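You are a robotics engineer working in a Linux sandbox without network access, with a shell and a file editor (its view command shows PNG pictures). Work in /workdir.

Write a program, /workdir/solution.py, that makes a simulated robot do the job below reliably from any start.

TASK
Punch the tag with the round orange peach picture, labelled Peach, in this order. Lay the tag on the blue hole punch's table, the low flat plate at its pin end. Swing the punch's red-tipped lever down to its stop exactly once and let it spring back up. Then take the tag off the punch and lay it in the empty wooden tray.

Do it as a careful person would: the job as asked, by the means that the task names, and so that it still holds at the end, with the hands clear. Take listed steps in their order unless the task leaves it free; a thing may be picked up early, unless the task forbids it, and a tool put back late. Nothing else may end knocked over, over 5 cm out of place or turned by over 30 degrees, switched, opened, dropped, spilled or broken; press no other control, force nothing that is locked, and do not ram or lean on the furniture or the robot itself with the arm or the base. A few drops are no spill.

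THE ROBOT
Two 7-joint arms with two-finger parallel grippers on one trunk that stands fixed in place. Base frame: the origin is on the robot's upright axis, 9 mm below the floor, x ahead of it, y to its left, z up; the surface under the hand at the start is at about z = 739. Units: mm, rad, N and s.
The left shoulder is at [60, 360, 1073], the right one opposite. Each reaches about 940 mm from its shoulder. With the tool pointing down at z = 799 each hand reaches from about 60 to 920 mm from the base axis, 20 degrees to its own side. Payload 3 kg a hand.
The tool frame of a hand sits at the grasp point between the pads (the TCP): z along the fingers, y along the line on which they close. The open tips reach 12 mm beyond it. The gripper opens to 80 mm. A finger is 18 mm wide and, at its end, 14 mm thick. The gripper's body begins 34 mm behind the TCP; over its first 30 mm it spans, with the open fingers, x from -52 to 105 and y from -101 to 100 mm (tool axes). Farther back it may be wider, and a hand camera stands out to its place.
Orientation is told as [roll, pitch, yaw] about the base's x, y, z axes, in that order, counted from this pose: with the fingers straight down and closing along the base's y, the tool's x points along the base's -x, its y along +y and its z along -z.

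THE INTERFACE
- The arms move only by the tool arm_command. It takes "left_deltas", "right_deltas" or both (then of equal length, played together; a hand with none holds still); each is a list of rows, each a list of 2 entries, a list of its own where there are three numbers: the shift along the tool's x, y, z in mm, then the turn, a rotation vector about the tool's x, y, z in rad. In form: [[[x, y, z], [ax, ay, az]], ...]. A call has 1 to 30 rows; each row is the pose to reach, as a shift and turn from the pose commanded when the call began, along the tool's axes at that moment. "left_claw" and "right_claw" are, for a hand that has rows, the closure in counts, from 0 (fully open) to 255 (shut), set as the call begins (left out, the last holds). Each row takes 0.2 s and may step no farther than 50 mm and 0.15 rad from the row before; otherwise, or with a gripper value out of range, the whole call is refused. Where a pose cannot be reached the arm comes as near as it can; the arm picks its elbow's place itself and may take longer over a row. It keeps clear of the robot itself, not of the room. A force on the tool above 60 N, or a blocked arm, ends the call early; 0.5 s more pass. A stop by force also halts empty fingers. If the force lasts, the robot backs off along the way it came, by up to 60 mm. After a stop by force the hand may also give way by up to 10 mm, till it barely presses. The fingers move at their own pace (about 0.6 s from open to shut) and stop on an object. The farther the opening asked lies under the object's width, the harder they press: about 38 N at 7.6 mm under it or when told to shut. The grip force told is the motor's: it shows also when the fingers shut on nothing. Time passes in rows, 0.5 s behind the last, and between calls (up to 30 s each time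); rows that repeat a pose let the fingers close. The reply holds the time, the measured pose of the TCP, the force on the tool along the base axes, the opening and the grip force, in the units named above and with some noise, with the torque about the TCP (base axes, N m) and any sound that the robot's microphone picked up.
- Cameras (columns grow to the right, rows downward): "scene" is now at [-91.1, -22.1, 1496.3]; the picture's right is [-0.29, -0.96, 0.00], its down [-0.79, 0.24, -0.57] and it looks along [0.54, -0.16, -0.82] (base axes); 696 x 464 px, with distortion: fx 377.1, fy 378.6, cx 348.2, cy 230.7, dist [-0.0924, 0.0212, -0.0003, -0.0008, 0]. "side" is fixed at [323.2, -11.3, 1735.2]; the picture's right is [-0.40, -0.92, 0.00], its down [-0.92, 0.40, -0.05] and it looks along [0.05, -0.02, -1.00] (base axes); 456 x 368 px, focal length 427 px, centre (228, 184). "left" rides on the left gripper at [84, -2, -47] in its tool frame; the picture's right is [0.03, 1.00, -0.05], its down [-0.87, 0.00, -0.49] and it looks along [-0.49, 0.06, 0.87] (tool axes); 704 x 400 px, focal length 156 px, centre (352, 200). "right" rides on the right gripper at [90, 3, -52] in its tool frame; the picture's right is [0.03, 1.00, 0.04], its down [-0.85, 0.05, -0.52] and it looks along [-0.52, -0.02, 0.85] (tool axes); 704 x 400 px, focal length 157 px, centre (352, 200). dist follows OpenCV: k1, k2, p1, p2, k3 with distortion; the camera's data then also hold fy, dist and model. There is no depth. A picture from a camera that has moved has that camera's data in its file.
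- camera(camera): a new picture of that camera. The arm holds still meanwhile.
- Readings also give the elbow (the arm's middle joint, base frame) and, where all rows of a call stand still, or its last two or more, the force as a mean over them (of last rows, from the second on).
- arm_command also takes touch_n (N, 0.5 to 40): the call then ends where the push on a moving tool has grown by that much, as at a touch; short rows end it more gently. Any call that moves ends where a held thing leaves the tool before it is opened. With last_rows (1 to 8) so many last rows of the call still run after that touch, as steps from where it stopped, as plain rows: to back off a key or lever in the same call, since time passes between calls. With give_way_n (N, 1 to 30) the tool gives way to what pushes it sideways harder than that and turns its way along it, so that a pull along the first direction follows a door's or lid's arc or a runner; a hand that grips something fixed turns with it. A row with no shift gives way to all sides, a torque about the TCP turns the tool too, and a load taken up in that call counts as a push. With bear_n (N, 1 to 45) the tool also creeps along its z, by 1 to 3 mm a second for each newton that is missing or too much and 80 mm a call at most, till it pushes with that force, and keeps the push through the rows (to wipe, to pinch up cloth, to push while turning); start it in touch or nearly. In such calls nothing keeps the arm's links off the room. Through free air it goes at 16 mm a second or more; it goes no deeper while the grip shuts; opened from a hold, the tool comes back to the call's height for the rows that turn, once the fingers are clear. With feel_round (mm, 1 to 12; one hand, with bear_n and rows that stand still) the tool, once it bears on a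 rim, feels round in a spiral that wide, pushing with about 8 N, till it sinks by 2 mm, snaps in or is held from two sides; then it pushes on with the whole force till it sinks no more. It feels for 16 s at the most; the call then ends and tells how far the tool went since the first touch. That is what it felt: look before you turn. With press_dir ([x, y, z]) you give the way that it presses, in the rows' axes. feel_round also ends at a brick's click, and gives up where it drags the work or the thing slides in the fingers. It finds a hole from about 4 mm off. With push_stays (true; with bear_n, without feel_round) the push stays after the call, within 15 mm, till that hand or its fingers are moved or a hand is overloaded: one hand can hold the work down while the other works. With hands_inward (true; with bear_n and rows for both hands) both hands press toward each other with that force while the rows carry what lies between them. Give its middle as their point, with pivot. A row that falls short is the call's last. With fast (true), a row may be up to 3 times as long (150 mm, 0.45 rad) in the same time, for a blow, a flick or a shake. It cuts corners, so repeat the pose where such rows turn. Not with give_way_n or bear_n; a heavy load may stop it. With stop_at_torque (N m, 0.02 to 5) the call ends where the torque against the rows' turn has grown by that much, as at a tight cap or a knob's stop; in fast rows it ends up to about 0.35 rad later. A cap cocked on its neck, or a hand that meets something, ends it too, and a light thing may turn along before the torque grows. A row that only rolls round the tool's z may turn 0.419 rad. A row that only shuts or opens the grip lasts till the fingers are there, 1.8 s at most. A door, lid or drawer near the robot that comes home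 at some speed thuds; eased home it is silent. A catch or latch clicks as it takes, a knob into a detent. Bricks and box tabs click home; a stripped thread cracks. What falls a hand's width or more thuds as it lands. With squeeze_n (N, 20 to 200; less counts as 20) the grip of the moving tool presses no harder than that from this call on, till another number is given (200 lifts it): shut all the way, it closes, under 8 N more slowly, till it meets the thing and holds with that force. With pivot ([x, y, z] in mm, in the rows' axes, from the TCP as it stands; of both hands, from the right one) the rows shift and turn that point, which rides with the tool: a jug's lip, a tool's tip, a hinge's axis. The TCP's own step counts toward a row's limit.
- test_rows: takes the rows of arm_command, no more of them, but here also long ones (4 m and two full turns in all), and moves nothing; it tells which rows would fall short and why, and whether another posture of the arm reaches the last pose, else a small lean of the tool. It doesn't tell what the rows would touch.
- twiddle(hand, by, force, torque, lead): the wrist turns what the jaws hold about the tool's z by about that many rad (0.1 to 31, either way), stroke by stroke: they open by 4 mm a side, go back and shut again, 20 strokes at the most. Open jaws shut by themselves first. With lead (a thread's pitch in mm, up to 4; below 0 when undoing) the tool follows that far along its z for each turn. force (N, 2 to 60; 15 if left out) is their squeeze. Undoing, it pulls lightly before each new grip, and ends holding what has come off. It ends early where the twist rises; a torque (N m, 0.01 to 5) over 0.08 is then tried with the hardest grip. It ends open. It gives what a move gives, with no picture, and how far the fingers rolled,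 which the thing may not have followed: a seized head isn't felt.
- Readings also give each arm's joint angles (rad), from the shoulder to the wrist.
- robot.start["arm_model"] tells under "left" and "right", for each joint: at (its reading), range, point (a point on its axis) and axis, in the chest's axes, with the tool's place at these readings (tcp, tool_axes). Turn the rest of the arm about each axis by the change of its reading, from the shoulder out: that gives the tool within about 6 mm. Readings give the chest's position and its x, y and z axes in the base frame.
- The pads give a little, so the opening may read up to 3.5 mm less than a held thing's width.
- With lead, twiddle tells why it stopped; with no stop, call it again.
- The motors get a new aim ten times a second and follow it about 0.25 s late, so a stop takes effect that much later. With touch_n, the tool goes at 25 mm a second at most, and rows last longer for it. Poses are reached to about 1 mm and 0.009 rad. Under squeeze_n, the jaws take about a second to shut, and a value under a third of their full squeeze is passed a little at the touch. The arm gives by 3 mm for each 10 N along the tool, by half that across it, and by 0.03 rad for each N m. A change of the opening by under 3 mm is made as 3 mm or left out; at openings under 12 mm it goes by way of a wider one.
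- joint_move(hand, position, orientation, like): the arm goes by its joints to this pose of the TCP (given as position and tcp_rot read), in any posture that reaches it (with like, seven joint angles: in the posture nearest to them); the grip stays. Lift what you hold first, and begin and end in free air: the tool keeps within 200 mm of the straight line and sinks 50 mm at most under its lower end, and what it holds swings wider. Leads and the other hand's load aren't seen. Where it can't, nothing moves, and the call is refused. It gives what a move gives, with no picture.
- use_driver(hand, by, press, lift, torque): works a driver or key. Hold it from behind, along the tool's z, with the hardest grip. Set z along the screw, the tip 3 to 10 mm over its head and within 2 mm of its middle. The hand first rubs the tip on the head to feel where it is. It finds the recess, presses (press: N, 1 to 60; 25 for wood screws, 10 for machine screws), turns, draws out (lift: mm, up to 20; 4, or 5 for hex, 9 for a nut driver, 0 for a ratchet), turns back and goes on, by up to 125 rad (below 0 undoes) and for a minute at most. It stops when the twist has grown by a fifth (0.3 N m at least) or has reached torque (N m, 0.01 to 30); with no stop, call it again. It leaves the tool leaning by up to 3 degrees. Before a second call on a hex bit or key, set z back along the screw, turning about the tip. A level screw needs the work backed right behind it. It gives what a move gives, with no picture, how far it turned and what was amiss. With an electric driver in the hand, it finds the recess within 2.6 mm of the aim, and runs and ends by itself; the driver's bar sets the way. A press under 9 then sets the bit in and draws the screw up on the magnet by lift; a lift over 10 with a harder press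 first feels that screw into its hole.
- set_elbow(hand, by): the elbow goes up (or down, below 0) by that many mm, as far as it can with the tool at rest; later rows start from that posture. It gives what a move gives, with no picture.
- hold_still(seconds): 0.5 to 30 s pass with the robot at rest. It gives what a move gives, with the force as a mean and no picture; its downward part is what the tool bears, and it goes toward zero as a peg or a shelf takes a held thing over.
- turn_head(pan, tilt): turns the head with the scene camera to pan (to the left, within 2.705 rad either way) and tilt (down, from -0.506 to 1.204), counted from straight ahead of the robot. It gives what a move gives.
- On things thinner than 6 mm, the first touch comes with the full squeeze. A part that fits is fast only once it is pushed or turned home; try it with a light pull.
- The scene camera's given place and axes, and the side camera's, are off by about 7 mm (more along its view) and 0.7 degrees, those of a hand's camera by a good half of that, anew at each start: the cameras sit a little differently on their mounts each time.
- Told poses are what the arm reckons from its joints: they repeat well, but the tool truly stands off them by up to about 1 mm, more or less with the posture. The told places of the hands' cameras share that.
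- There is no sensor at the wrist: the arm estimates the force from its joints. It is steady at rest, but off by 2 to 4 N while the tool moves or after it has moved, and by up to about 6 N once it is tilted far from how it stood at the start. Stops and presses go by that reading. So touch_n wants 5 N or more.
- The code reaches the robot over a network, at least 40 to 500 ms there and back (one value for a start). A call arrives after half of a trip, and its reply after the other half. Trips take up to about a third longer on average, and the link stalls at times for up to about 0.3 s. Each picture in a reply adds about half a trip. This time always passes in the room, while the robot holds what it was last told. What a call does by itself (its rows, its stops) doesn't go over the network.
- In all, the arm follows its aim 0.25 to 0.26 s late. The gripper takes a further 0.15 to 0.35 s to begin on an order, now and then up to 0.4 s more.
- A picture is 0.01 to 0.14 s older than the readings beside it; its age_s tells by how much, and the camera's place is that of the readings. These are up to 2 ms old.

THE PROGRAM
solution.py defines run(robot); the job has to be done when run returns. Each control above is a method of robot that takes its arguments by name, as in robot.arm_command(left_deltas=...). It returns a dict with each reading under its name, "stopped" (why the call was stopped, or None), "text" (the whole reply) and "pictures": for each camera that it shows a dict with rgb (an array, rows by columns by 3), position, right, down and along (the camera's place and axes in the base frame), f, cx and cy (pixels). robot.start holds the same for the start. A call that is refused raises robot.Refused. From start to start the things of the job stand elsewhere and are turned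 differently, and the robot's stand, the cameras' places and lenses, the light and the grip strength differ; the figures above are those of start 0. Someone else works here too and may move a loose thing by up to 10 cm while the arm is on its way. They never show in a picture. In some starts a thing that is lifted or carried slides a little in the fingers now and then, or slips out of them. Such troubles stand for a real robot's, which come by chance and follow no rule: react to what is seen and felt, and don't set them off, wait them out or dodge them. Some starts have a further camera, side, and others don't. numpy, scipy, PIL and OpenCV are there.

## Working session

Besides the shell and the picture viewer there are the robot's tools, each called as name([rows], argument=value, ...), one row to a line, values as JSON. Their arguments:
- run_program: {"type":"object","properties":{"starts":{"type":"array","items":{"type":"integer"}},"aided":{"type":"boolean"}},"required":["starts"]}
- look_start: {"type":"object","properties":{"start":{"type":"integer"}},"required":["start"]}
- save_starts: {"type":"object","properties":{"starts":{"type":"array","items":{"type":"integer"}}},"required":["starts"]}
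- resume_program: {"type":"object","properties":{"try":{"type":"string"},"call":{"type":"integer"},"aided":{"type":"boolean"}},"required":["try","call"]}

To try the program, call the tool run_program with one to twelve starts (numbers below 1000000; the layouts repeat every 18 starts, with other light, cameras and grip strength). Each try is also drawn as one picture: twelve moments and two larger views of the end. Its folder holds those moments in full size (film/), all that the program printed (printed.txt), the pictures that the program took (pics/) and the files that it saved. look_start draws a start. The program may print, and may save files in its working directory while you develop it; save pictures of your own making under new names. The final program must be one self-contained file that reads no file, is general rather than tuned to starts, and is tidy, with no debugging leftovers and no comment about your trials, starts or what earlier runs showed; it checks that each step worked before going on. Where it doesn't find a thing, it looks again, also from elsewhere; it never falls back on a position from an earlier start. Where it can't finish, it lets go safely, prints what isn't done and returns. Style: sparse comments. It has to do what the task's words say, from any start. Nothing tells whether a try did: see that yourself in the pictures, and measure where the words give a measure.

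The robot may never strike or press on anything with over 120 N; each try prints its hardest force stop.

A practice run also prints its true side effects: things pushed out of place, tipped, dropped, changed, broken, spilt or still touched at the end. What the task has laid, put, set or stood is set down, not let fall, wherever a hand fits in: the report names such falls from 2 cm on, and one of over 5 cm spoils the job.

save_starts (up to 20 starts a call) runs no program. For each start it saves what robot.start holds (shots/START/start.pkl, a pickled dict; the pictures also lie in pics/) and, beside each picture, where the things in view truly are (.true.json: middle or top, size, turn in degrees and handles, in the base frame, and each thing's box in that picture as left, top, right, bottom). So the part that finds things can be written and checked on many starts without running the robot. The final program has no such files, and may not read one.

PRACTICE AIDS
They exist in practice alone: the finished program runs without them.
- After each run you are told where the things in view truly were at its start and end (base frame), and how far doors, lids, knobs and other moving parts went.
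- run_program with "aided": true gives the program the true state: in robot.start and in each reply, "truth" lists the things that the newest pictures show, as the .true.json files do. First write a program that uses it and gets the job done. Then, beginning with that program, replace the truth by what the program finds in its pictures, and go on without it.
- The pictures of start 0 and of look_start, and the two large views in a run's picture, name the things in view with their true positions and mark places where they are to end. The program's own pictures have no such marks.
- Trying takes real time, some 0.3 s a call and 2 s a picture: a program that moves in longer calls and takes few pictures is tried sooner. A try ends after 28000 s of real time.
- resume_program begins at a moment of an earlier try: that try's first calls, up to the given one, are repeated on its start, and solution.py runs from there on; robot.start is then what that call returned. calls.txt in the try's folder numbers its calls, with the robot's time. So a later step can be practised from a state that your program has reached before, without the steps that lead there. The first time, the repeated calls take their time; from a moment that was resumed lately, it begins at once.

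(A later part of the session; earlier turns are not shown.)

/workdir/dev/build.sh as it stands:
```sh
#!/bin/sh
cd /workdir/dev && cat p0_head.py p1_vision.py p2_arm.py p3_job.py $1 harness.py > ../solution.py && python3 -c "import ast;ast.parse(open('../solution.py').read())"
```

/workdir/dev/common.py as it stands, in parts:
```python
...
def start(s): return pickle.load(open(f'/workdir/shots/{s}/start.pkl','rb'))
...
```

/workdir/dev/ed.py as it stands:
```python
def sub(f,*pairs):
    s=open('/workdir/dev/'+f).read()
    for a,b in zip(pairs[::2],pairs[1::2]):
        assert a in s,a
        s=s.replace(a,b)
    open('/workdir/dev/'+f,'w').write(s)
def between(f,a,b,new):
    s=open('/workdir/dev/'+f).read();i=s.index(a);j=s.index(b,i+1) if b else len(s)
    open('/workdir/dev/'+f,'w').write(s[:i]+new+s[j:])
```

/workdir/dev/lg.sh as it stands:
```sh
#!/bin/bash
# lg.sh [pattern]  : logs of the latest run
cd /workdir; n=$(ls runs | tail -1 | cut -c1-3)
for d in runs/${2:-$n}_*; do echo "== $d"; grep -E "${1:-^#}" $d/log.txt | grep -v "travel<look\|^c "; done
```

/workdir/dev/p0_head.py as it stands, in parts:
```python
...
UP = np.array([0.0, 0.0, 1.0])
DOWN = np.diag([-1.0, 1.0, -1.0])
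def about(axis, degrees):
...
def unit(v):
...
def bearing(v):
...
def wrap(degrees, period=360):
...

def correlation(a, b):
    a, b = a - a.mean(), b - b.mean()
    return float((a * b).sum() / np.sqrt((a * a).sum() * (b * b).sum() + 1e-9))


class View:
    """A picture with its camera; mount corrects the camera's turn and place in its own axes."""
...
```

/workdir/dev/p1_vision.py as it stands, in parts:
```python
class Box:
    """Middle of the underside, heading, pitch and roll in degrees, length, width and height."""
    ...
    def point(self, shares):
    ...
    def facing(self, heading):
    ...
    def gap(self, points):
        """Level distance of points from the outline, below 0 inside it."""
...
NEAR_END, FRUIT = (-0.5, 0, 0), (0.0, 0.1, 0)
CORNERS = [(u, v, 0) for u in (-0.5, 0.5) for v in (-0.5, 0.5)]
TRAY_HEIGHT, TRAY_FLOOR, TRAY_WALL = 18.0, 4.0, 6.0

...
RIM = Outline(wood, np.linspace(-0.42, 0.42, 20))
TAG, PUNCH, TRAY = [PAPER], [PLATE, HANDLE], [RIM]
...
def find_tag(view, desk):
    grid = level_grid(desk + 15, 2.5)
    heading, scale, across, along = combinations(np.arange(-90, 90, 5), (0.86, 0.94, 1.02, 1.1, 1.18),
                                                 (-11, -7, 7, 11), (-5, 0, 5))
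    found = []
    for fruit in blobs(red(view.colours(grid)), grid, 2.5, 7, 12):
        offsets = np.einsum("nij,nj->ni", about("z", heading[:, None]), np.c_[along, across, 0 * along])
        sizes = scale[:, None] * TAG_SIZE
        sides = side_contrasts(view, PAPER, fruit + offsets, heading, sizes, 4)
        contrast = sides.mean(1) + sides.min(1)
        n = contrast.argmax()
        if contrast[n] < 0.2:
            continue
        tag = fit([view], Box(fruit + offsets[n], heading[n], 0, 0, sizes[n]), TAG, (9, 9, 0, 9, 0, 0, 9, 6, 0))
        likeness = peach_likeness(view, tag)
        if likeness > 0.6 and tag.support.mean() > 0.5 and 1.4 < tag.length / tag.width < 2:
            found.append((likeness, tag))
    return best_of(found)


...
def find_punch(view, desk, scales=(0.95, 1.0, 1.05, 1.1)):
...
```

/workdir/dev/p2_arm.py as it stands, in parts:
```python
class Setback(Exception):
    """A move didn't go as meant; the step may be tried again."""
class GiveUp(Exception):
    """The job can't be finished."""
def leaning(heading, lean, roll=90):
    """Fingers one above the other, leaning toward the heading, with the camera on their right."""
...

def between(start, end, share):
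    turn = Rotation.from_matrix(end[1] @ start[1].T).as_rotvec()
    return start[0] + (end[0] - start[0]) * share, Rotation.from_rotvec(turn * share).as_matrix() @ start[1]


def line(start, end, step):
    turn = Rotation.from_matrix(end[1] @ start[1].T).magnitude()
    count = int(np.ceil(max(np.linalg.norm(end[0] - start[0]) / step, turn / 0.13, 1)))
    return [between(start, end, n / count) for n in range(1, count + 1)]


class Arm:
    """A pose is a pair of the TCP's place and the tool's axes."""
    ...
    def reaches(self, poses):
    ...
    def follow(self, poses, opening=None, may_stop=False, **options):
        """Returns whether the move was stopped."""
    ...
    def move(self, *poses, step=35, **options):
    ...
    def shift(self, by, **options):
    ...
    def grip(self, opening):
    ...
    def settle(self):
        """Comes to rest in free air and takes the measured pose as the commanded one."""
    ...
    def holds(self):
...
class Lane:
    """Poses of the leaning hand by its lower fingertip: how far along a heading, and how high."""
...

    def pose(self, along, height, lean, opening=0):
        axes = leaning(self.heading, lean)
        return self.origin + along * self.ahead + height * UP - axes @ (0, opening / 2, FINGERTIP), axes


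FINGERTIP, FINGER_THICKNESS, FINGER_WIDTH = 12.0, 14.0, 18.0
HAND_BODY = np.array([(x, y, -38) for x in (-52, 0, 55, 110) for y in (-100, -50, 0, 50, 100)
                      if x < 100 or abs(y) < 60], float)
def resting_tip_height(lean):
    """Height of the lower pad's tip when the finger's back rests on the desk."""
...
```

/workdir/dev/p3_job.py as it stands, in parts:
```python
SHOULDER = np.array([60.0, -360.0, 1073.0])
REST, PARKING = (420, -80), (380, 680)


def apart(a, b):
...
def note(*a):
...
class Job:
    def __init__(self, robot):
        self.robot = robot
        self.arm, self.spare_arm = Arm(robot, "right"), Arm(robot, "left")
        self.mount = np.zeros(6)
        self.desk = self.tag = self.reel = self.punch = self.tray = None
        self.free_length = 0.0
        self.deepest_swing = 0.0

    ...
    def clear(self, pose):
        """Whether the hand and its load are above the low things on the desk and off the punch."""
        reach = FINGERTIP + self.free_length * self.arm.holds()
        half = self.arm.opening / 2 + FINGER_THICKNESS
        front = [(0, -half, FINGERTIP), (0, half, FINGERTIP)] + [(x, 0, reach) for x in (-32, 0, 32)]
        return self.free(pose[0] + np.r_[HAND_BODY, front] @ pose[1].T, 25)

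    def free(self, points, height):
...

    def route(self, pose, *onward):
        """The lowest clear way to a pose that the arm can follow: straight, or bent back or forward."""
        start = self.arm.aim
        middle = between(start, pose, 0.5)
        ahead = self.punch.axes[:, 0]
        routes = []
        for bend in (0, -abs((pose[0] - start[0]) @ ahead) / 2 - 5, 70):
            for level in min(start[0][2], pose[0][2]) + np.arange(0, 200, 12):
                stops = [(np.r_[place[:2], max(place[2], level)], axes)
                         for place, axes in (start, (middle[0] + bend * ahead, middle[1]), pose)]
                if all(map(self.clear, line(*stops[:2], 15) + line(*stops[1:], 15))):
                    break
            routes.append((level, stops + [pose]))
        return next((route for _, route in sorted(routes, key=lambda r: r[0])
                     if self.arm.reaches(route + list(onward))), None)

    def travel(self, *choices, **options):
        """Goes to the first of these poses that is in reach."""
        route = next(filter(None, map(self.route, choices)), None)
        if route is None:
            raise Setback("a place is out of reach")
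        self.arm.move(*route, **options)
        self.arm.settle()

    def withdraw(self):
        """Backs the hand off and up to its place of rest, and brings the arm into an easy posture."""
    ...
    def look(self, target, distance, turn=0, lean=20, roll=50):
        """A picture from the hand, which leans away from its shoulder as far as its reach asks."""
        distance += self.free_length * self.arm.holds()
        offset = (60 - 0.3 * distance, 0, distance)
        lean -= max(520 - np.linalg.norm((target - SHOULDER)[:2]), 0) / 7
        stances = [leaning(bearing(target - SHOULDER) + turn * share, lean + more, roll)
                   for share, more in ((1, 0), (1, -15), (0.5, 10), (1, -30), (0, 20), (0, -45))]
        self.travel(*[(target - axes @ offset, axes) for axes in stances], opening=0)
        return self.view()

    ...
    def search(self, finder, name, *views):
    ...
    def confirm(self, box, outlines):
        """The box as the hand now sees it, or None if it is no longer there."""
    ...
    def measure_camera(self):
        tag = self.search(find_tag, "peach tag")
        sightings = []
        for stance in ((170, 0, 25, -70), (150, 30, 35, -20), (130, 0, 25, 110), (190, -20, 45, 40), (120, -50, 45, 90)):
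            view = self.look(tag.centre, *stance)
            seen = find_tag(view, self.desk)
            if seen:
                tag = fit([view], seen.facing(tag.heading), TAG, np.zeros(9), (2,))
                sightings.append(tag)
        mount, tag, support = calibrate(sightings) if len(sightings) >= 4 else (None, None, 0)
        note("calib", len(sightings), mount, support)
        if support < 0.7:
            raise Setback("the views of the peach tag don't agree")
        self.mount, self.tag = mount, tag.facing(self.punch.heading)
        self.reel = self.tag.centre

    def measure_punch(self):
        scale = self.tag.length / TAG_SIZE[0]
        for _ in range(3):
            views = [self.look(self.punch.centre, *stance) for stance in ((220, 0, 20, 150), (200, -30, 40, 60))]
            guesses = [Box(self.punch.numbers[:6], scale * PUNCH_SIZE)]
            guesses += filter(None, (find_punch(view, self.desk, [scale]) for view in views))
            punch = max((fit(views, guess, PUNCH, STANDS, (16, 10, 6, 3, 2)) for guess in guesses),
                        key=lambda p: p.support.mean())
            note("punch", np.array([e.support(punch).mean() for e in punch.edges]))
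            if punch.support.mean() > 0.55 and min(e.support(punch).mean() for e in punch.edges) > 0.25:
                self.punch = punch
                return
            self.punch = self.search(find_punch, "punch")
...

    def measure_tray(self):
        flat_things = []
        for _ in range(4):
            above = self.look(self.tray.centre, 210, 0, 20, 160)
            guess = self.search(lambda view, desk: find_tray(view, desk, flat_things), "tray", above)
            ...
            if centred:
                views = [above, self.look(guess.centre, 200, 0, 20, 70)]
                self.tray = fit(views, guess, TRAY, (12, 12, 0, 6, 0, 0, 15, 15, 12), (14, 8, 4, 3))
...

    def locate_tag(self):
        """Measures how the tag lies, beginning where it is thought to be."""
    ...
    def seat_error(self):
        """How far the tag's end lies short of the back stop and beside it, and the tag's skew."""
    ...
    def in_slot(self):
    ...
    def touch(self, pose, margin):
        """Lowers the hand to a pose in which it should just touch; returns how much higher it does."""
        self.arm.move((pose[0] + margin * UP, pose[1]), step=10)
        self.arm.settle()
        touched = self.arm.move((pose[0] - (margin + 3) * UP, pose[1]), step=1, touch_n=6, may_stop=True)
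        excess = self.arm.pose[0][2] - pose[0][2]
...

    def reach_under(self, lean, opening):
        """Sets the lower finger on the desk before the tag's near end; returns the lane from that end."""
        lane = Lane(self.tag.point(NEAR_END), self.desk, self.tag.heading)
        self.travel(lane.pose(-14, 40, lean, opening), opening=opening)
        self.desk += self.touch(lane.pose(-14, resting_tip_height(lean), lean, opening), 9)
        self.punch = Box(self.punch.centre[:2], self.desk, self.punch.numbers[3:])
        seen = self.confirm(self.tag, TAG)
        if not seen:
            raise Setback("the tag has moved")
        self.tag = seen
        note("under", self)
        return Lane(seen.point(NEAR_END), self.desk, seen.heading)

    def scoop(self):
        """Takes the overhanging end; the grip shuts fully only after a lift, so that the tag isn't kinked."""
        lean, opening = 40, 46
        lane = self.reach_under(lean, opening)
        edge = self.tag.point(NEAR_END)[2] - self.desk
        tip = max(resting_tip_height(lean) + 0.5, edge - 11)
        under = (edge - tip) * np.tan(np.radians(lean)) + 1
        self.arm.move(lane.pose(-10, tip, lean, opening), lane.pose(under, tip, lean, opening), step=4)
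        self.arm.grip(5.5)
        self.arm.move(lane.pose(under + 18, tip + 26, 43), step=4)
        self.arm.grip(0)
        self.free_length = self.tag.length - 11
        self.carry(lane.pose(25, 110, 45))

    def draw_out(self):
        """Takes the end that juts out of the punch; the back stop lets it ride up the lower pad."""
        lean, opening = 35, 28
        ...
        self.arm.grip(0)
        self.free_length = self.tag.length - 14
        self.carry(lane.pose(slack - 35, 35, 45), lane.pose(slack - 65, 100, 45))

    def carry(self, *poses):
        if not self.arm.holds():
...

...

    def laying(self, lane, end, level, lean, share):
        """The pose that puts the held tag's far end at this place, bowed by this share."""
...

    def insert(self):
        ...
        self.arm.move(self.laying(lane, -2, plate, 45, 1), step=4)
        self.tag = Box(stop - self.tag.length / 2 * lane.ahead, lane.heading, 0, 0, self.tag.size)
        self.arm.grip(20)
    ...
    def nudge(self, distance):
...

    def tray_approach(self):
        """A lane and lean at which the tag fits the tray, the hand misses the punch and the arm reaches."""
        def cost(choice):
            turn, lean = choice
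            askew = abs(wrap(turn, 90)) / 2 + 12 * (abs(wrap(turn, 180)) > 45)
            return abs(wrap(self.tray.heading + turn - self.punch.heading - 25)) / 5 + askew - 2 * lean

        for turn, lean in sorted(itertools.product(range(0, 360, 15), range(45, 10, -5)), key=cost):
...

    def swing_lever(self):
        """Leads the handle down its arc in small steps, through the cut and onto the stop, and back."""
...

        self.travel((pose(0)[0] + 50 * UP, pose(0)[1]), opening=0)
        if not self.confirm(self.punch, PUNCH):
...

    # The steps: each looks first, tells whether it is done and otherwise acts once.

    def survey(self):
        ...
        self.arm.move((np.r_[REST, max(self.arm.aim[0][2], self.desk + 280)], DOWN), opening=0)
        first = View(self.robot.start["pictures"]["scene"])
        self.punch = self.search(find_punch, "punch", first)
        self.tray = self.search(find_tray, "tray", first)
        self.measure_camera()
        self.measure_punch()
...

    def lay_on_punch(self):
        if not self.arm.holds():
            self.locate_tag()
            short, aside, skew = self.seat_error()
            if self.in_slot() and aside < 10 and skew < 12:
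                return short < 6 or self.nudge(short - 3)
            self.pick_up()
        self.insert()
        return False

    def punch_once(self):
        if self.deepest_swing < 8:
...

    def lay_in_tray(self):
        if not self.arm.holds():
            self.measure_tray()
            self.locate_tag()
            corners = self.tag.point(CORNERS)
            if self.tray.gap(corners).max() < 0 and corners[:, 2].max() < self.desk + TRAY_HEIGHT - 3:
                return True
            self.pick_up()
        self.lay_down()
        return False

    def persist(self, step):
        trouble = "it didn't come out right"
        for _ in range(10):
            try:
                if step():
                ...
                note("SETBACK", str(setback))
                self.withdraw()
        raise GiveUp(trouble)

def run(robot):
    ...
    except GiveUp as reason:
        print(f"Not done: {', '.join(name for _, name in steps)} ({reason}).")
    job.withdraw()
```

```bash
cd /workdir/dev && python3 - <<'E'
from ed import *
f='p3_job.py'
sub(f,'''            seen = find_tag(view, self.desk)
''','''            seen = first(find_tag(view, self.desk + error) for error in (0, 15, -15, 30))
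''','''            guesses += filter(None, (find_punch(view, self.desk, [scale]) for view in views))
''','''            guesses += filter(None, (find_punch(views[0], self.desk + error, [scale]) for error in (0, 14, -14)))
''','''        middle = between(start, pose, 0.5)
''','''        middle = halfway(start, pose)
''','''        return next((route for _, route in sorted(routes, key=lambda r: r[0])
                     if self.arm.reaches(route + list(onward))), None)
''','''        return first(route for _, route in sorted(routes, key=lambda r: r[0]) if self.arm.reaches([*route, *onward]))
''','next(filter(None, map(self.route, choices)), None)','first(map(self.route, choices))',
'''        first = View(self.robot.start["pictures"]["scene"])
        self.punch = self.search(find_punch, "punch", first)
        self.tray = self.search(find_tray, "tray", first)
''','''        scene = View(self.robot.start["pictures"]["scene"])
        self.punch = self.search(find_punch, "punch", scene)
        self.tray = self.search(find_tray, "tray", scene)
''','''        stances = [leaning(bearing(target - SHOULDER) + turn * share, lean + more, roll)
                   for share, more in ((1, 0), (1, -15), (0.5, 10), (1, -30), (0, 20), (0, -45))]
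''','''        stances = [leaning(bearing(target - SHOULDER) + turn - aside, max(lean + more, 0), roll + aside / 2)
                   for aside, more in ((0, 0), (0, -15), (40, 10), (turn, 20), (0, -45), (80, 20))]
''','''            return abs(wrap(self.tray.heading + turn - self.punch.heading - 25)) / 5 + askew - 2 * lean
''','''            return abs(wrap(self.tray.heading + turn - easiest)) / 3 + askew - 2 * lean
''','''        def cost(choice):''','''        easiest = bearing(self.tray.centre - SHOULDER) - 65

        def cost(choice):''','''self.look(self.tray.centre, 210, 0, 20, 160)''','''self.look(self.tray.centre, 210, -20, 20, 150)''',
'self.look(guess.centre, 200, 0, 20, 70)','self.look(guess.centre, 200, -20, 20, 60)')
sub('p0_head.py','def correlation','''def first(candidates):
    return next(filter(None, candidates), None)


def correlation''')
sub('p2_arm.py','def line(','''def halfway(start, end):
    """The pose between two others, on the way round that the wrist's range allows."""
    turns = [axes @ DOWN for _, axes in (start, end)]
    yaw = np.mean([wrap(bearing((m[0, 0] + m[1, 1], m[1, 0] - m[0, 1])) - 100) + 100 for m in turns])
    fingers = unit(start[1][:, 2] + end[1][:, 2])
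    lean = np.degrees(np.arccos(min(-fingers[2], 1)))
    return (start[0] + end[0]) / 2, leaning(bearing(fingers), lean, yaw - bearing(fingers))


def line(''')
sub('p1_vision.py','(0.86, 0.94, 1.02, 1.1, 1.18),','np.arange(0.86, 1.3, 0.08),')
E
./build.sh
```

```text
(no output)
```

run_program(starts=[117,118])

```text
start 117: the program ran to its end; ended at 212 s after 151 calls; force stops 0; side effects: none; picture: runs/021_start117/film.png
truly, at the start (base frame, mm): peach tag middle [537.0, 265.0, 837.0], its own corners [[481.0, 300.0, 837.0], [480.0, 233.0, 837.0], [593.0, 231.0, 837.0], [594.0, 298.0, 837.0]], 100% lying open; tag punch's table top [482.0, 86.0, 829.0], turned -95.0 degrees; tag punch lever middle [581.0, 77.0, 887.0], turned to -0.0 degrees (shut 0.0, open 21.0); wooden tag tray middle [421.0, -280.0, 825.0], turned 143.0 degrees; thread take-up link middle [661.0, -427.0, 1101.0], slid to 0.0 (shut -2.0, open 39.0); cream ribbon reel middle [537.0, 265.0, 826.0], turned -95.0 degrees; muslin strip middle [697.0, 217.0, 816.0], its own corners [[638.0, 257.0, 816.0], [629.0, 205.0, 816.0], [756.0, 177.0, 816.0], [765.0, 230.0, 816.0]], 100% lying open; thread tension dial middle [656.0, -489.0, 1072.0], turned to 90.0 degrees (shut 0.0, open 180.0); tag punch middle [556.0, 80.0, 845.0], turned -95.0 degrees; presser foot lever middle [820.0, -432.0, 999.0], turned to 70.0 degrees (shut 0.0, open 70.0); presser foot middle [714.0, -436.0, 940.0], slid to 6.7 (shut 0.0, open 10.0); journal page middle [731.0, 378.0, 816.0], its own corners [[653.0, 437.0, 816.0], [649.0, 324.0, 816.0], [808.0, 319.0, 816.0], [812.0, 432.0, 816.0]], 100% lying open; apple tag middle [688.0, 94.0, 816.0], its own corners [[636.0, 134.0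, 816.0], [628.0, 68.0, 816.0], [741.0, 54.0, 816.0], [749.0, 120.0, 816.0]], 100% lying open; accessory drawer middle [696.0, -362.0, 859.0], slid to 0.0 (shut 0.0, open 60.0); plum tag middle [673.0, -84.0, 816.0], its own corners [[621.0, -43.0, 816.0], [612.0, -109.0, 816.0], [724.0, -125.0, 816.0], [734.0, -59.0, 816.0]], 100% lying open; bobbin cover middle [635.0, -429.0, 900.0], slid to 0.0 (shut 0.0, open 39.0)
truly, at the end (base frame, mm): peach tag middle [429.0, -283.0, 821.0], its own corners [[404.0, -222.0, 823.0], [363.0, -275.0, 823.0], [453.0, -344.0, 820.0], [494.0, -291.0, 820.0]], 100% lying open; tag punch's table top [483.0, 86.0, 829.0], turned -95.0 degrees; tag punch lever middle [581.0, 77.0, 887.0], turned to -0.0 degrees (shut 0.0, open 21.0); wooden tag tray middle [421.0, -280.0, 825.0], turned 143.0 degrees; tag punch middle [557.0, 80.0, 845.0], turned -95.0 degrees; plum tag middle [673.0, -84.0, 816.0], its own corners [[621.0, -43.0, 816.0], [612.0, -109.0, 816.0], [724.0, -125.0, 816.0], [734.0, -59.0, 816.0]], 100% lying open; lemon tag middle [679.0, 4.0, 816.0], its own corners [[620.0, 32.0, 816.0], [626.0, -34.0, 816.0], [738.0, -24.0, 816.0], [732.0, 42.0, 816.0]], 100% lying open; apple tag middle [689.0, 94.0, 816.0], its own corners [[636.0, 134.0, 816.0], [629.0, 67.0, 816.0], [741.0, 55.0, 816.0], [749.0, 121.0, 816.0]], 100% lying open; cream ribbon reel middle [542.0, 266.0, 826.0], turned -96.0 degrees; bobbin cover middle [635.0, -429.0, 900.0], slid to 0.0 (shut 0.0, open 39.0); accessory drawer middle [696.0, -362.0, 859.0], slid to 0.0 (shut 0.0, open 60.0)
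truly, parts that move: tag punch lever turns from 0 (shut) to 21 (open) degrees: -0 at the start, -0 to 21 on the way, -0 at the end; thread take-up link slides from -2 (shut) to 39 (open) mm: 0 at the start, 0 to 0 on the way, 0 at the end; thread tension dial turns from 0 (shut) to 180 (open) degrees: 90 at the start, 90 to 90 on the way, 90 at the end; presser foot lever turns from 0 (shut) to 70 (open) degrees: 70 at the start, 70 to 70 on the way, 70 at the end; presser foot slides from 0 (shut) to 10 (open) mm: 6.7 at the start, 6.7 to 6.7 on the way, 6.7 at the end; accessory drawer slides from 0 (shut) to 60 (open) mm: 0 at the start, 0 to 0 on the way, 0 at the end; bobbin cover slides from 0 (shut) to 39 (open) mm: 0 at the start, 0 to 0 on the way, 0 at the end; feed dog slides from -1 (shut) to 3 (open) mm: -0 at the start, -0 to -0 on the way, -0 at the end

start 118: the program ran to its end; ended at 213 s after 152 calls; force stops 0; side effects: none; picture: runs/021_start118/film.png
truly, at the start (base frame, mm): peach tag middle [481.0, 348.0, 732.0], its own corners [[426.0, 368.0, 732.0], [436.0, 309.0, 732.0], [536.0, 327.0, 732.0], [525.0, 386.0, 732.0]], 100% lying open; tag punch's table top [464.0, 181.0, 724.0], turned -84.0 degrees; tag punch lever middle [552.0, 191.0, 776.0], turned to -0.0 degrees (shut 0.0, open 21.0); wooden tag tray middle [515.0, -131.0, 722.0], turned 57.0 degrees; plum tag middle [661.0, 65.0, 713.0], its own corners [[609.0, 92.0, 713.0], [612.0, 33.0, 713.0], [713.0, 38.0, 713.0], [710.0, 98.0, 713.0]], 100% lying open; tag punch middle [530.0, 188.0, 739.0], turned -84.0 degrees; lemon tag middle [649.0, 144.0, 713.0], its own corners [[593.0, 163.0, 713.0], [605.0, 104.0, 713.0], [704.0, 126.0, 713.0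], [692.0, 184.0, 713.0]], 100% lying open; thread tension dial middle [717.0, -293.0, 942.0], turned to 90.0 degrees (shut 0.0, open 180.0); bobbin cover middle [688.0, -244.0, 788.0], slid to 0.0 (shut 0.0, open 35.0); accessory drawer middle [730.0, -175.0, 751.0], slid to 0.0 (shut 0.0, open 54.0); presser foot middle [758.0, -236.0, 824.0], slid to 6.0 (shut 0.0, open 9.0); cream ribbon reel middle [481.0, 348.0, 722.0], turned 96.0 degrees; apple tag middle [644.0, 224.0, 713.0], its own corners [[591.0, 250.0, 713.0], [595.0, 191.0, 713.0], [696.0, 198.0, 713.0], [692.0, 258.0, 713.0]], 100% lying open; journal page middle [631.0, 480.0, 713.0], its own corners [[552.0, 519.0, 713.0], [569.0, 419.0, 713.0], [709.0, 442.0, 713.0], [693.0, 542.0, 713.0]], 100% lying open; brown backing card middle [784.0, 100.0, 713.0], its own corners [[727.0, 131.0, 713.0], [731.0, 63.0, 713.0], [841.0, 70.0, 713.0], [837.0, 137.0, 713.0]], 100% lying open; muslin strip middle [630.0, 333.0, 713.0], its own corners [[571.0, 358.0, 713.0], [572.0, 311.0, 713.0], [688.0, 309.0, 713.0], [687.0, 357.0, 713.0]], 100% lying open
truly, at the end (base frame, mm): peach tag middle [513.0, -132.0, 717.0], its own corners [[557.0, -94.0, 717.0], [501.0, -75.0, 717.0], [469.0, -171.0, 717.0], [526.0, -190.0, 717.0]], 100% lying open; tag punch's table top [465.0, 181.0, 724.0], turned -84.0 degrees; tag punch lever middle [552.0, 191.0, 776.0], turned to -0.0 degrees (shut 0.0, open 21.0); wooden tag tray middle [515.0, -131.0, 722.0], turned 57.0 degrees; bobbin cover middle [688.0, -244.0, 788.0], slid to 0.0 (shut 0.0, open 35.0); thread tension dial middle [717.0, -293.0, 942.0], turned to 90.0 degrees (shut 0.0, open 180.0); tag punch middle [530.0, 188.0, 739.0], turned -84.0 degrees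; plum tag middle [661.0, 65.0, 713.0], its own corners [[609.0, 92.0, 713.0], [612.0, 33.0, 713.0], [713.0, 38.0, 713.0], [710.0, 98.0, 713.0]], 100% lying open; accessory drawer middle [730.0, -175.0, 751.0], slid to 0.0 (shut 0.0, open 54.0); presser foot middle [758.0, -236.0, 824.0], slid to 6.0 (shut 0.0, open 9.0); lemon tag middle [649.0, 144.0, 713.0], its own corners [[593.0, 163.0, 713.0], [605.0, 104.0, 713.0], [704.0, 126.0, 713.0], [692.0, 184.0, 713.0]], 100% lying open; stitch width dial middle [719.0, -375.0, 912.0], turned to 96.0 degrees (shut 0.0, open 120.0); stitch length dial middle [712.0, -417.0, 912.0], turned to 60.0 degrees (shut 0.0, open 90.0)
truly, parts that move: tag punch lever turns from 0 (shut) to 21 (open) degrees: -0 at the start, -0 to 21 on the way, -0 at the end; thread tension dial turns from 0 (shut) to 180 (open) degrees: 90 at the start, 90 to 90 on the way, 90 at the end; bobbin cover slides from 0 (shut) to 35 (open) mm: 0 at the start, 0 to 0 on the way, 0 at the end; accessory drawer slides from 0 (shut) to 54 (open) mm: 0 at the start, 0 to 0 on the way, 0 at the end; presser foot slides from 0 (shut) to 9 (open) mm: 6 at the start, 6 to 6 on the way, 6 at the end; presser foot lever turns from 0 (shut) to 70 (open) degrees: 70 at the start, 70 to 70 on the way, 70 at the end; stitch width dial turns from 0 (shut) to 120 (open) degrees: 96 at the start, 96 to 96 on the way, 96 at the end; stitch length dial turns from 0 (shut) to 90 (open) degrees: 60 at the start, 60 to 60 on the way, 60 at the end
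```

```bash
cd /workdir && dev/lg.sh '^#|Error|^s|travel<lay_d' | grep -v 'touch True\| under\|survey\|measure\| tray \[1. 1. 1. 1.\|confirm' | cut -c1-110
```

```text
== runs/021_start117
# 23 calib 5 [-0.    0.01  0.   -1.14 -1.03 -2.79] 1.00
# 31 punch [0.69 1.   0.67 0.72]
# 39 located [-0.26  0.79] [-39.82 187.77   3.54]
# 69 located [0.78 1.03] [2.12 0.59 0.41]
# 90 lever 25.50 21.05 [-2.1 -5.  15.2]
# 96 sprang [1.  1.  0.7 0.6]
# 112 located [1.17 0.54] [1.53 0.63 0.5 ]
# 124 approach -36.71 180 45
m 126 travel<lay_down [ 402. -265.  925.] q [ 0.6 -0.3 -0.1  2.9 -1.5  0.7  0.8] w 1.6 F [-1. -1.  1.]  
m 127 travel<lay_down [ 402. -265.  925.] q [ 0.6 -0.3 -0.1  2.9 -1.5  0.7  0.8] w 1.6 F [-2. -1.  1.]  
# 148 located [ 0.8  -0.53] [ 34.72 401.97  33.78]
== runs/021_start118
# 23 calib 5 [ 0.01  0.    0.   -2.2  -2.22  1.16] 1.00
# 31 punch [0.71 0.97 0.86 1.  ]
# 39 located [-0.15  0.64] [-35.71 168.43   3.46]
# 69 located [-0.08  0.56] [-0.57  3.44  1.22]
# 91 lever 27.00 21.42 [-5.  -8.6 18.2]
# 97 sprang [1.  1.  0.3 1. ]
# 113 located [-0.3   0.69] [-0.87  3.46  1.04]
# 125 approach -107.67 195 45
m 127 travel<lay_down [ 522. -110.  811.] q [ 0.2  0.8  0.5  1.7 -0.7  1.5  1.4] w 1.4 F [ 1. -0.  0.]  
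m 128 travel<lay_down [ 522. -110.  811.] q [ 0.2  0.8  0.5  1.7 -0.7  1.5  1.4] w 1.4 F [ 1. -1.  0.]  
# 149 located [-0.62 -0.23] [ 17.37 268.89  64.71]
```

```bash
cd /workdir/dev && mkdir -p bak1 && cp p?_*.py bak1/ && python3 - <<'E'
from ed import *
f='p3_job.py'
sub(f,'self.desk = self.tag = self.reel = self.punch = self.tray = None','self.desk = self.desk_front = self.tag = self.reel = self.punch = self.tray = None',
'FINGERTIP + self.free_length * self.arm.holds()','FINGERTIP + self.free_length','self.free_length * self.arm.holds()','self.free_length',
'''    def route(self''','''    def fits(self, pose):
        return self.free(pose[0] + HAND_BODY @ pose[1].T, -9)

    def room(self, points):
        """Level distance from the punch, the tray and the reel that bore the tag."""
        to_reel = np.linalg.norm((points - self.reel)[..., :2], axis=-1) - REEL_RADIUS
        return np.min([self.punch.gap(points), self.tray.gap(points), to_reel], 0)

    def route(self''','REST, PARKING = (420, -80), (380, 680)\n','REST, PARKING = (420, -80), (380, 680)\nOVERHANG = 28.0\n')
sub('p1_vision.py','TRAY_HEIGHT, TRAY_FLOOR','REEL_RADIUS = 38.0\nTRAY_HEIGHT, TRAY_FLOOR')
between(f,'    def reach_under','    def draw_out','''    def reach_under(self, lean, opening):
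        """Brings the lower finger down before the tag's near end; returns the lane from that end."""
        lane = Lane(self.tag.point(NEAR_END), self.desk, self.tag.heading)
        self.travel(lane.pose(-14, 48, lean, opening), opening=opening)
        seen = self.confirm(self.tag, TAG)
        if seen and not self.overhangs():
            self.desk += self.touch(lane.pose(-14, resting_tip_height(lean), lean, opening), 9)
            self.punch = Box(self.punch.centre[:2], self.desk, self.punch.numbers[3:])
            seen = self.confirm(self.tag, TAG)
        if not seen:
            raise Setback("the tag has moved")
        self.tag = seen
        note("under", self)
        return Lane(seen.point(NEAR_END), self.desk, seen.heading)

    def scoop(self):
        """Takes the overhanging end; the grip shuts fully only after a lift, so that the tag isn't kinked."""
        lean, opening = 40, 46
        lane = self.reach_under(lean, opening)
        edge = self.tag.point(NEAR_END)[2] - self.desk
        tip = edge - 11 if self.overhangs() else max(resting_tip_height(lean) + 0.5, edge - 11)
        under = (edge - tip) * np.tan(np.radians(lean)) + 1
        self.arm.move(lane.pose(-10, tip, lean, opening), lane.pose(under, tip, lean, opening), step=4)
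        self.arm.grip(5.5)
        self.arm.move(lane.pose(under + 18, tip + 26, 43), step=4)
        self.arm.grip(0)
        self.carry(11, lane.pose(25, 110, 45))

''')
sub(f,'''        self.free_length = self.tag.length - 14
        self.carry(lane''','''        self.carry(14, lane''')
between(f,'    def carry(','    def laying','''    def carry(self, depth, *poses):
        if not self.arm.holds():
            raise Setback("the tag wasn't caught")
        self.free_length = self.tag.length - depth
        self.arm.move(*poses, step=12)

    def carrying(self):
        """Whether the tag is in the grip; one that has slipped out is expected below the hand."""
        if self.free_length and not self.arm.holds():
            place, axes = self.arm.pose
            self.expect_tag(np.r_[(place + 45 * axes[:, 2])[:2], self.desk], bearing(axes[:, 2]))
        return self.free_length > 0

    def expect_tag(self, centre, heading):
        self.tag, self.free_length = Box(centre, heading, 0, 0, self.tag.size), 0.0

    def pick_up(self):
        """Takes the tag, or first brings it to where it can be taken; returns whether it is held."""
        end = self.tag.point(NEAR_END)
        juts = end[2] > self.desk + 14 and min(self.punch.gap(end), self.tray.gap(end)) > 12
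        if self.in_slot():
            self.draw_out()
        elif self.overhangs() or juts and self.fits(Lane(end, self.desk, self.tag.heading).pose(0, 30, 40)):
            self.scoop()
        else:
            self.slide(self.way_to_edge(), self.desk)
        return self.carrying()

''')
sub(f,'self.tag = Box(stop - self.tag.length / 2 * lane.ahead, lane.heading, 0, 0, self.tag.size)','self.expect_tag(stop - self.tag.length / 2 * lane.ahead, lane.heading)')
between(f,'    def tray_approach','    def swing_lever','''    def setting_down(self, lane):
        """Poses that lower the held tag onto the lane's origin, and those that then lead away from it."""
        poses = [self.laying(lane, self.tag.length / 2 - 3, TRAY_FLOOR + above, lane.lean, share)
                 for above, share in ((25, 0), (0, 0), (0, 0.5), (0, 1))]
        place, axes = poses[-1]
        return poses, [(place - 8 * lane.ahead + rise * UP, axes) for rise in (0, 70)]

    def set_down(self, lane, poses, away):
        self.arm.move(*poses[1:], step=6)
        self.expect_tag(lane.origin + 5 * lane.ahead + TRAY_FLOOR * UP, lane.heading)
        self.arm.grip(16)
        self.arm.grip(28)
        self.arm.move(*away, step=6)

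    def tray_approach(self):
        """A lane and poses with which the tag fits the tray, the hand misses the punch and the arm reaches."""
        easiest = bearing(self.tray.centre - SHOULDER) - 65

        def cost(choice):
            turn, lean = choice
            askew = abs(wrap(turn, 90)) / 2 + 12 * (abs(wrap(turn, 180)) > 45)
            return abs(wrap(self.tray.heading + turn - easiest)) / 3 + askew - 2 * lean

        for turn, lean in sorted(itertools.product(range(0, 360, 15), range(45, 10, -5)), key=cost):
            spare = self.tray.size - 2 * TRAY_WALL - np.abs(about("z", turn)) @ self.tag.size
            lane = Lane(self.tray.centre, self.desk, wrap(self.tray.heading + turn))
            poses, away = self.setting_down(lane, lean)
            if spare[:2].min() > 16 and abs(lane.heading) < 115 and self.fits(poses[-1]) and self.route(*poses, *away):
                note("approach", lane.heading, turn, lean)
                return lane, poses, away
        raise Setback("the tray is out of reach")

    def put_in_tray(self):
        lane, poses, away = self.tray_approach()
        self.travel(poses[0], step=25)
        if self.confirm(self.tray, TRAY):
            self.set_down(lane, poses, away)
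        else:
            self.measure_tray()

    def let_go(self):
        """Lays a tag that is still held on the desk before the punch."""
        with contextlib.suppress(Setback, self.robot.Refused):
            if self.carrying():
                lane = Lane(self.punch.point((-0.92, 0, 0)), self.desk, self.punch.heading)
                poses, away = self.setting_down(lane, 45)
                self.travel(poses[0], step=25)
                self.set_down(lane, poses, away)

'''.replace('setting_down(self, lane)','setting_down(self, lane, lean)').replace('lane.lean','lean'))
sub(f,'''    # The steps: each''','''    # Sliding a tag that lies too low for a finger to get under it

    def overhangs(self):
        front = self.desk_front
        return (front is not None and front.along(self.tag.point(NEAR_END)) < 9 - OVERHANG
                and abs(wrap(self.tag.heading - front.heading)) < 25)

    def feel_desk_front(self):
        """The lane that leads onto the desk from its near edge, which is felt out at two clear places."""
        strips = [np.linspace((200, y, self.desk), (420, y, self.desk), 45) for y in range(-200, 320, 20)]
        strips = [s for s in strips if min(self.room(s).min(), self.tag.gap(s).min()) > 22]
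        if len(strips) < 2:
            raise GiveUp("the desk's edge isn't clear")
        brinks = []
        for strip in strips[0], strips[-1]:
            off, on = strip[[0, -1]] + FINGERTIP * UP
            axes = leaning(0, 0, 180)
            self.travel(((off + on) / 2 + 30 * UP, axes), opening=0)
            for _ in range(6):
                spot = (off + on) / 2
                self.arm.move((spot + 6 * UP, axes))
                self.arm.settle()
                felt = self.arm.move((spot - 6 * UP, axes), step=2, touch_n=6, may_stop=True)
                off, on = (off, spot) if felt else (spot, on)
                self.arm.move((spot + 8 * UP, axes))
            brinks.append((off + on) / 2 + (FINGER_WIDTH / 2, 0, 0))
        note("brinks", *brinks)
        return Lane(brinks[0], self.desk, bearing(brinks[1] - brinks[0]) - 90)

    def way_to_edge(self):
        """Poses of the tag from where it lies to where it overhangs, round the things in between."""
        front = self.desk_front = self.desk_front or self.feel_desk_front()
        rim = np.r_[RIM.low[::4], CORNERS] * self.tag.size
        axes = about("z", self.tag.heading + wrap(front.heading - self.tag.heading, 180))
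        start = np.r_[self.tag.centre[:2], self.desk], about("z", self.tag.heading)

        def cost(way):
            centres = np.array([centre for centre, _ in way])
            squeeze = np.maximum(8 - self.room(np.array([c + rim @ a.T for c, a in way])).min(1), 0)
            return len(way) + squeeze.sum() + np.maximum(18 - front.along(centres), 0).sum()

        for aside in (0, -50, 50, -100, 100, -150, 150):
            end = self.punch.centre + aside * self.punch.axes[:, 1]
            lane = Lane(end - (front.along(end) + OVERHANG) * front.ahead, self.desk, front.heading)
            goal = lane.origin + self.tag.length / 2 * lane.ahead, axes
            if self.room(goal[0] + rim @ axes.T).min() > 8 and self.route(*(lane.pose(-12, h, 40, 46) for h in (48, -11))):
                bends = [(start[0] + (dx, dy, 0), a) for dx in range(-120, 90, 30) for dy in range(-120, 121, 30)
                         for a in (start[1], axes)]
                return min((line(start, bend, 8) + line(bend, goal, 8) for bend in bends), key=cost)
        raise GiveUp("the tag lies flat and the desk's edge is out of reach")

    def slide(self, way, level):
        """Presses the fingertips on a low part of the tag and leads it along these poses."""
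        start = np.r_[self.tag.centre[:2], level], about("z", self.tag.heading)
        spots = sorted(((u, v, 0) for v in (0, -0.25, 0.25) for u in (0.15, -0.33, 0.33)),
                       key=lambda spot: max(self.tag.point(spot)[2] - level, 4))
        for spot, yaw in itertools.product(spots, (0, 90, 180, 45, 135, -45)):
            hand = about("z", yaw - self.tag.heading) @ DOWN
            poses = [(c + a @ (spot * self.tag.size) + FINGERTIP * UP, a @ hand) for c, a in [start] + way]
            if self.desk_front:
                poses = list(itertools.takewhile(lambda pose: self.desk_front.along(pose[0]) > 16, poses))
            if len(poses) > 1 and all(map(self.fits, poses)) and self.route(raised(poses[0], 30), *poses[::-4][::-1]):
                self.travel(raised(poses[0], 30), opening=0)
                depth = self.touch(poses[0], 9) - 1.5
                self.arm.follow([raised(pose, depth) for pose in poses])
                self.arm.shift(30 * UP, step=10)
                centre, axes = way[len(poses) - 2]
                self.expect_tag(centre, bearing(axes[:, 0]))
                return
        raise Setback("the tag can't be reached where it lies")

    # The steps: each''')
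between(f,'    def lay_on_punch','    def punch_once','''    def lay_on_punch(self):
        if not self.carrying():
            self.locate_tag()
            short, aside, skew = self.seat_error()
            if self.in_slot() and aside < 10 and skew < 12:
                return short < 6 or self.nudge(short - 3)
        if self.carrying() or self.pick_up():
            self.insert()
        return False

''')
between(f,'    def lay_in_tray','    def persist','''    def lay_in_tray(self):
        if not self.carrying():
            self.measure_tray()
            self.locate_tag()
            corners = self.tag.point(CORNERS)
            if self.tray.gap(corners).max() < 0 and corners[:, 2].max() < self.desk + TRAY_HEIGHT - 3:
                return True
            if self.tray.gap(np.array([self.tag.centre, corners[corners[:, 2].argmin()]])).max() < 0:
                self.slide_off_rim()
                return False
        if self.carrying() or self.pick_up():
            self.put_in_tray()
        return False

''')
sub(f,'''    # The steps: each''','''    def slide_off_rim(self):
        floor = self.desk + TRAY_FLOOR
        ends = [(np.r_[box.centre[:2], floor], about("z", box.heading))
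                for box in (self.tag, self.tray.facing(self.tag.heading))]
        self.slide(line(*ends, 6), floor)

    # The steps: each''','''                self.withdraw()
''','''                self.carrying()
                self.withdraw()
''','''({reason}).")
''','''({reason}).")
        job.let_go()
''','''        self.arm.move((pose[0] + margin * UP, pose[1]), step=10)''','''        self.arm.move(raised(pose, margin), step=10)''',
'(pose[0] - (margin + 3) * UP, pose[1])','raised(pose, -margin - 3)','(pose(0)[0] + 50 * UP, pose(0)[1])','raised(pose(0), 50)')
sub('p2_arm.py','def between(','''def raised(pose, height):
    return pose[0] + height * UP, pose[1]


def between(''','''    def pose(self, along''','''    def along(self, points):
        return (points - self.origin) @ self.ahead

    def pose(self, along''')
E
cat > inj.py <<'E'

import sys
def _who():
    f = sys._getframe(1); who = []
    while f:
        if isinstance(f.f_locals.get('self'), Job): who.append(f.f_code.co_name)
        f = f.f_back
    return '<'.join(who[:2])
_follow = Arm.follow
def _inj(self, poses, *a, **k):
    w = _who()
    if DROPS.get(w) and len(poses) > 3:
        n = max(int(len(poses) * DROPS[w].pop(0)), 1)
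        _follow(self, poses[:n], *a, **k); _follow(self, [self.aim] * 5, 25); _follow(self, [self.aim] * 5, 0)
        if not self.holds(): raise Setback('injected drop')
        poses = poses[n:] or poses[-1:]
    return _follow(self, poses, *a, **k)
Arm.follow = _inj
E
echo "DROPS={'travel<insert':[0.5]}" > cfg.py; ./build.sh "cfg.py inj.py"
```

```text
(no output)
```

run_program(starts=[14], aided=true)

```text
start 14: the program ran to its end; ended at 194 s after 159 calls; force stops 0; side effects: none; picture: runs/022_start14/film.png
truly, at the start (base frame, mm): peach tag middle [505.0, 335.0, 742.0], its own corners [[451.0, 357.0, 742.0], [460.0, 298.0, 742.0], [559.0, 314.0, 742.0], [549.0, 373.0, 742.0]], 100% lying open; tag punch's table top [485.0, 171.0, 733.0], turned -85.0 degrees; tag punch lever middle [572.0, 179.0, 785.0], turned to -0.0 degrees (shut 0.0, open 21.0); wooden tag tray middle [480.0, -64.0, 730.0], turned -27.0 degrees; thread tension dial middle [727.0, -303.0, 949.0], turned to 90.0 degrees (shut 0.0, open 180.0); cream ribbon reel middle [505.0, 335.0, 732.0], turned 95.0 degrees; bobbin cover middle [699.0, -253.0, 796.0], slid to 0.0 (shut 0.0, open 34.0); plum tag middle [678.0, 53.0, 722.0], its own corners [[627.0, 80.0, 722.0], [629.0, 21.0, 722.0], [729.0, 25.0, 722.0], [727.0, 84.0, 722.0]], 100% lying open; accessory drawer middle [741.0, -186.0, 760.0], slid to 0.0 (shut 0.0, open 53.0); presser foot middle [768.0, -247.0, 832.0], slid to 5.9 (shut 0.0, open 9.0); tag punch middle [550.0, 177.0, 748.0], turned -85.0 degrees; stitch width dial middle [726.0, -384.0, 919.0], turned to 96.0 degrees (shut 0.0, open 120.0); journal page middle [656.0, 464.0, 722.0], its own corners [[579.0, 503.0, 722.0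], [593.0, 404.0, 722.0], [732.0, 424.0, 722.0], [718.0, 523.0, 722.0]], 100% lying open; lemon tag middle [667.0, 131.0, 722.0], its own corners [[612.0, 150.0, 722.0], [623.0, 92.0, 722.0], [721.0, 112.0, 722.0], [710.0, 170.0, 722.0]], 100% lying open; muslin strip middle [652.0, 318.0, 722.0], its own corners [[594.0, 344.0, 722.0], [595.0, 297.0, 722.0], [709.0, 293.0, 722.0], [709.0, 341.0, 722.0]], 100% lying open; presser foot lever middle [860.0, -227.0, 884.0], turned to 70.0 degrees (shut 0.0, open 70.0)
truly, at the end (base frame, mm): peach tag middle [394.0, 205.0, 722.0], its own corners [[343.0, 233.0, 722.0], [345.0, 174.0, 722.0], [445.0, 177.0, 722.0], [443.0, 236.0, 722.0]], 100% lying open; tag punch's table top [485.0, 171.0, 733.0], turned -85.0 degrees; tag punch lever middle [572.0, 179.0, 785.0], turned to -0.0 degrees (shut 0.0, open 21.0); wooden tag tray middle [480.0, -64.0, 730.0], turned -27.0 degrees; tag punch middle [550.0, 177.0, 748.0], turned -85.0 degrees; cream ribbon reel middle [508.0, 336.0, 732.0], turned 95.0 degrees; apple tag middle [663.0, 210.0, 722.0], its own corners [[612.0, 237.0, 722.0], [615.0, 178.0, 722.0], [715.0, 183.0, 722.0], [712.0, 242.0, 722.0]], 100% lying open; muslin strip middle [652.0, 318.0, 722.0], its own corners [[594.0, 344.0, 722.0], [595.0, 297.0, 722.0], [709.0, 293.0, 722.0], [709.0, 341.0, 722.0]], 100% lying open; lemon tag middle [667.0, 131.0, 722.0], its own corners [[612.0, 150.0, 722.0], [623.0, 92.0, 722.0], [721.0, 112.0, 722.0], [710.0, 170.0, 722.0]], 100% lying open; plum tag middle [678.0, 53.0, 722.0], its own corners [[627.0, 80.0, 722.0], [629.0, 21.0, 722.0], [729.0, 25.0, 722.0], [727.0, 84.0, 722.0]], 100% lying open; journal page middle [656.0, 464.0, 722.0], its own corners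 [[579.0, 503.0, 722.0], [593.0, 404.0, 722.0], [732.0, 424.0, 722.0], [718.0, 523.0, 722.0]], 100% lying open
truly, parts that move: tag punch lever turns from 0 (shut) to 21 (open) degrees: -0 at the start, -0 to -0 on the way, -0 at the end; thread tension dial turns from 0 (shut) to 180 (open) degrees: 90 at the start, 90 to 90 on the way, 90 at the end; bobbin cover slides from 0 (shut) to 34 (open) mm: 0 at the start, 0 to 0 on the way, 0 at the end; accessory drawer slides from 0 (shut) to 53 (open) mm: 0 at the start, 0 to 0 on the way, 0 at the end; presser foot slides from 0 (shut) to 9 (open) mm: 5.9 at the start, 5.9 to 5.9 on the way, 5.9 at the end; stitch width dial turns from 0 (shut) to 120 (open) degrees: 96 at the start, 96 to 96 on the way, 96 at the end; presser foot lever turns from 0 (shut) to 70 (open) degrees: 70 at the start, 70 to 70 on the way, 70 at the end; stitch length dial turns from 0 (shut) to 90 (open) degrees: 60 at the start, 60 to 60 on the way, 60 at the end
CRASH
```

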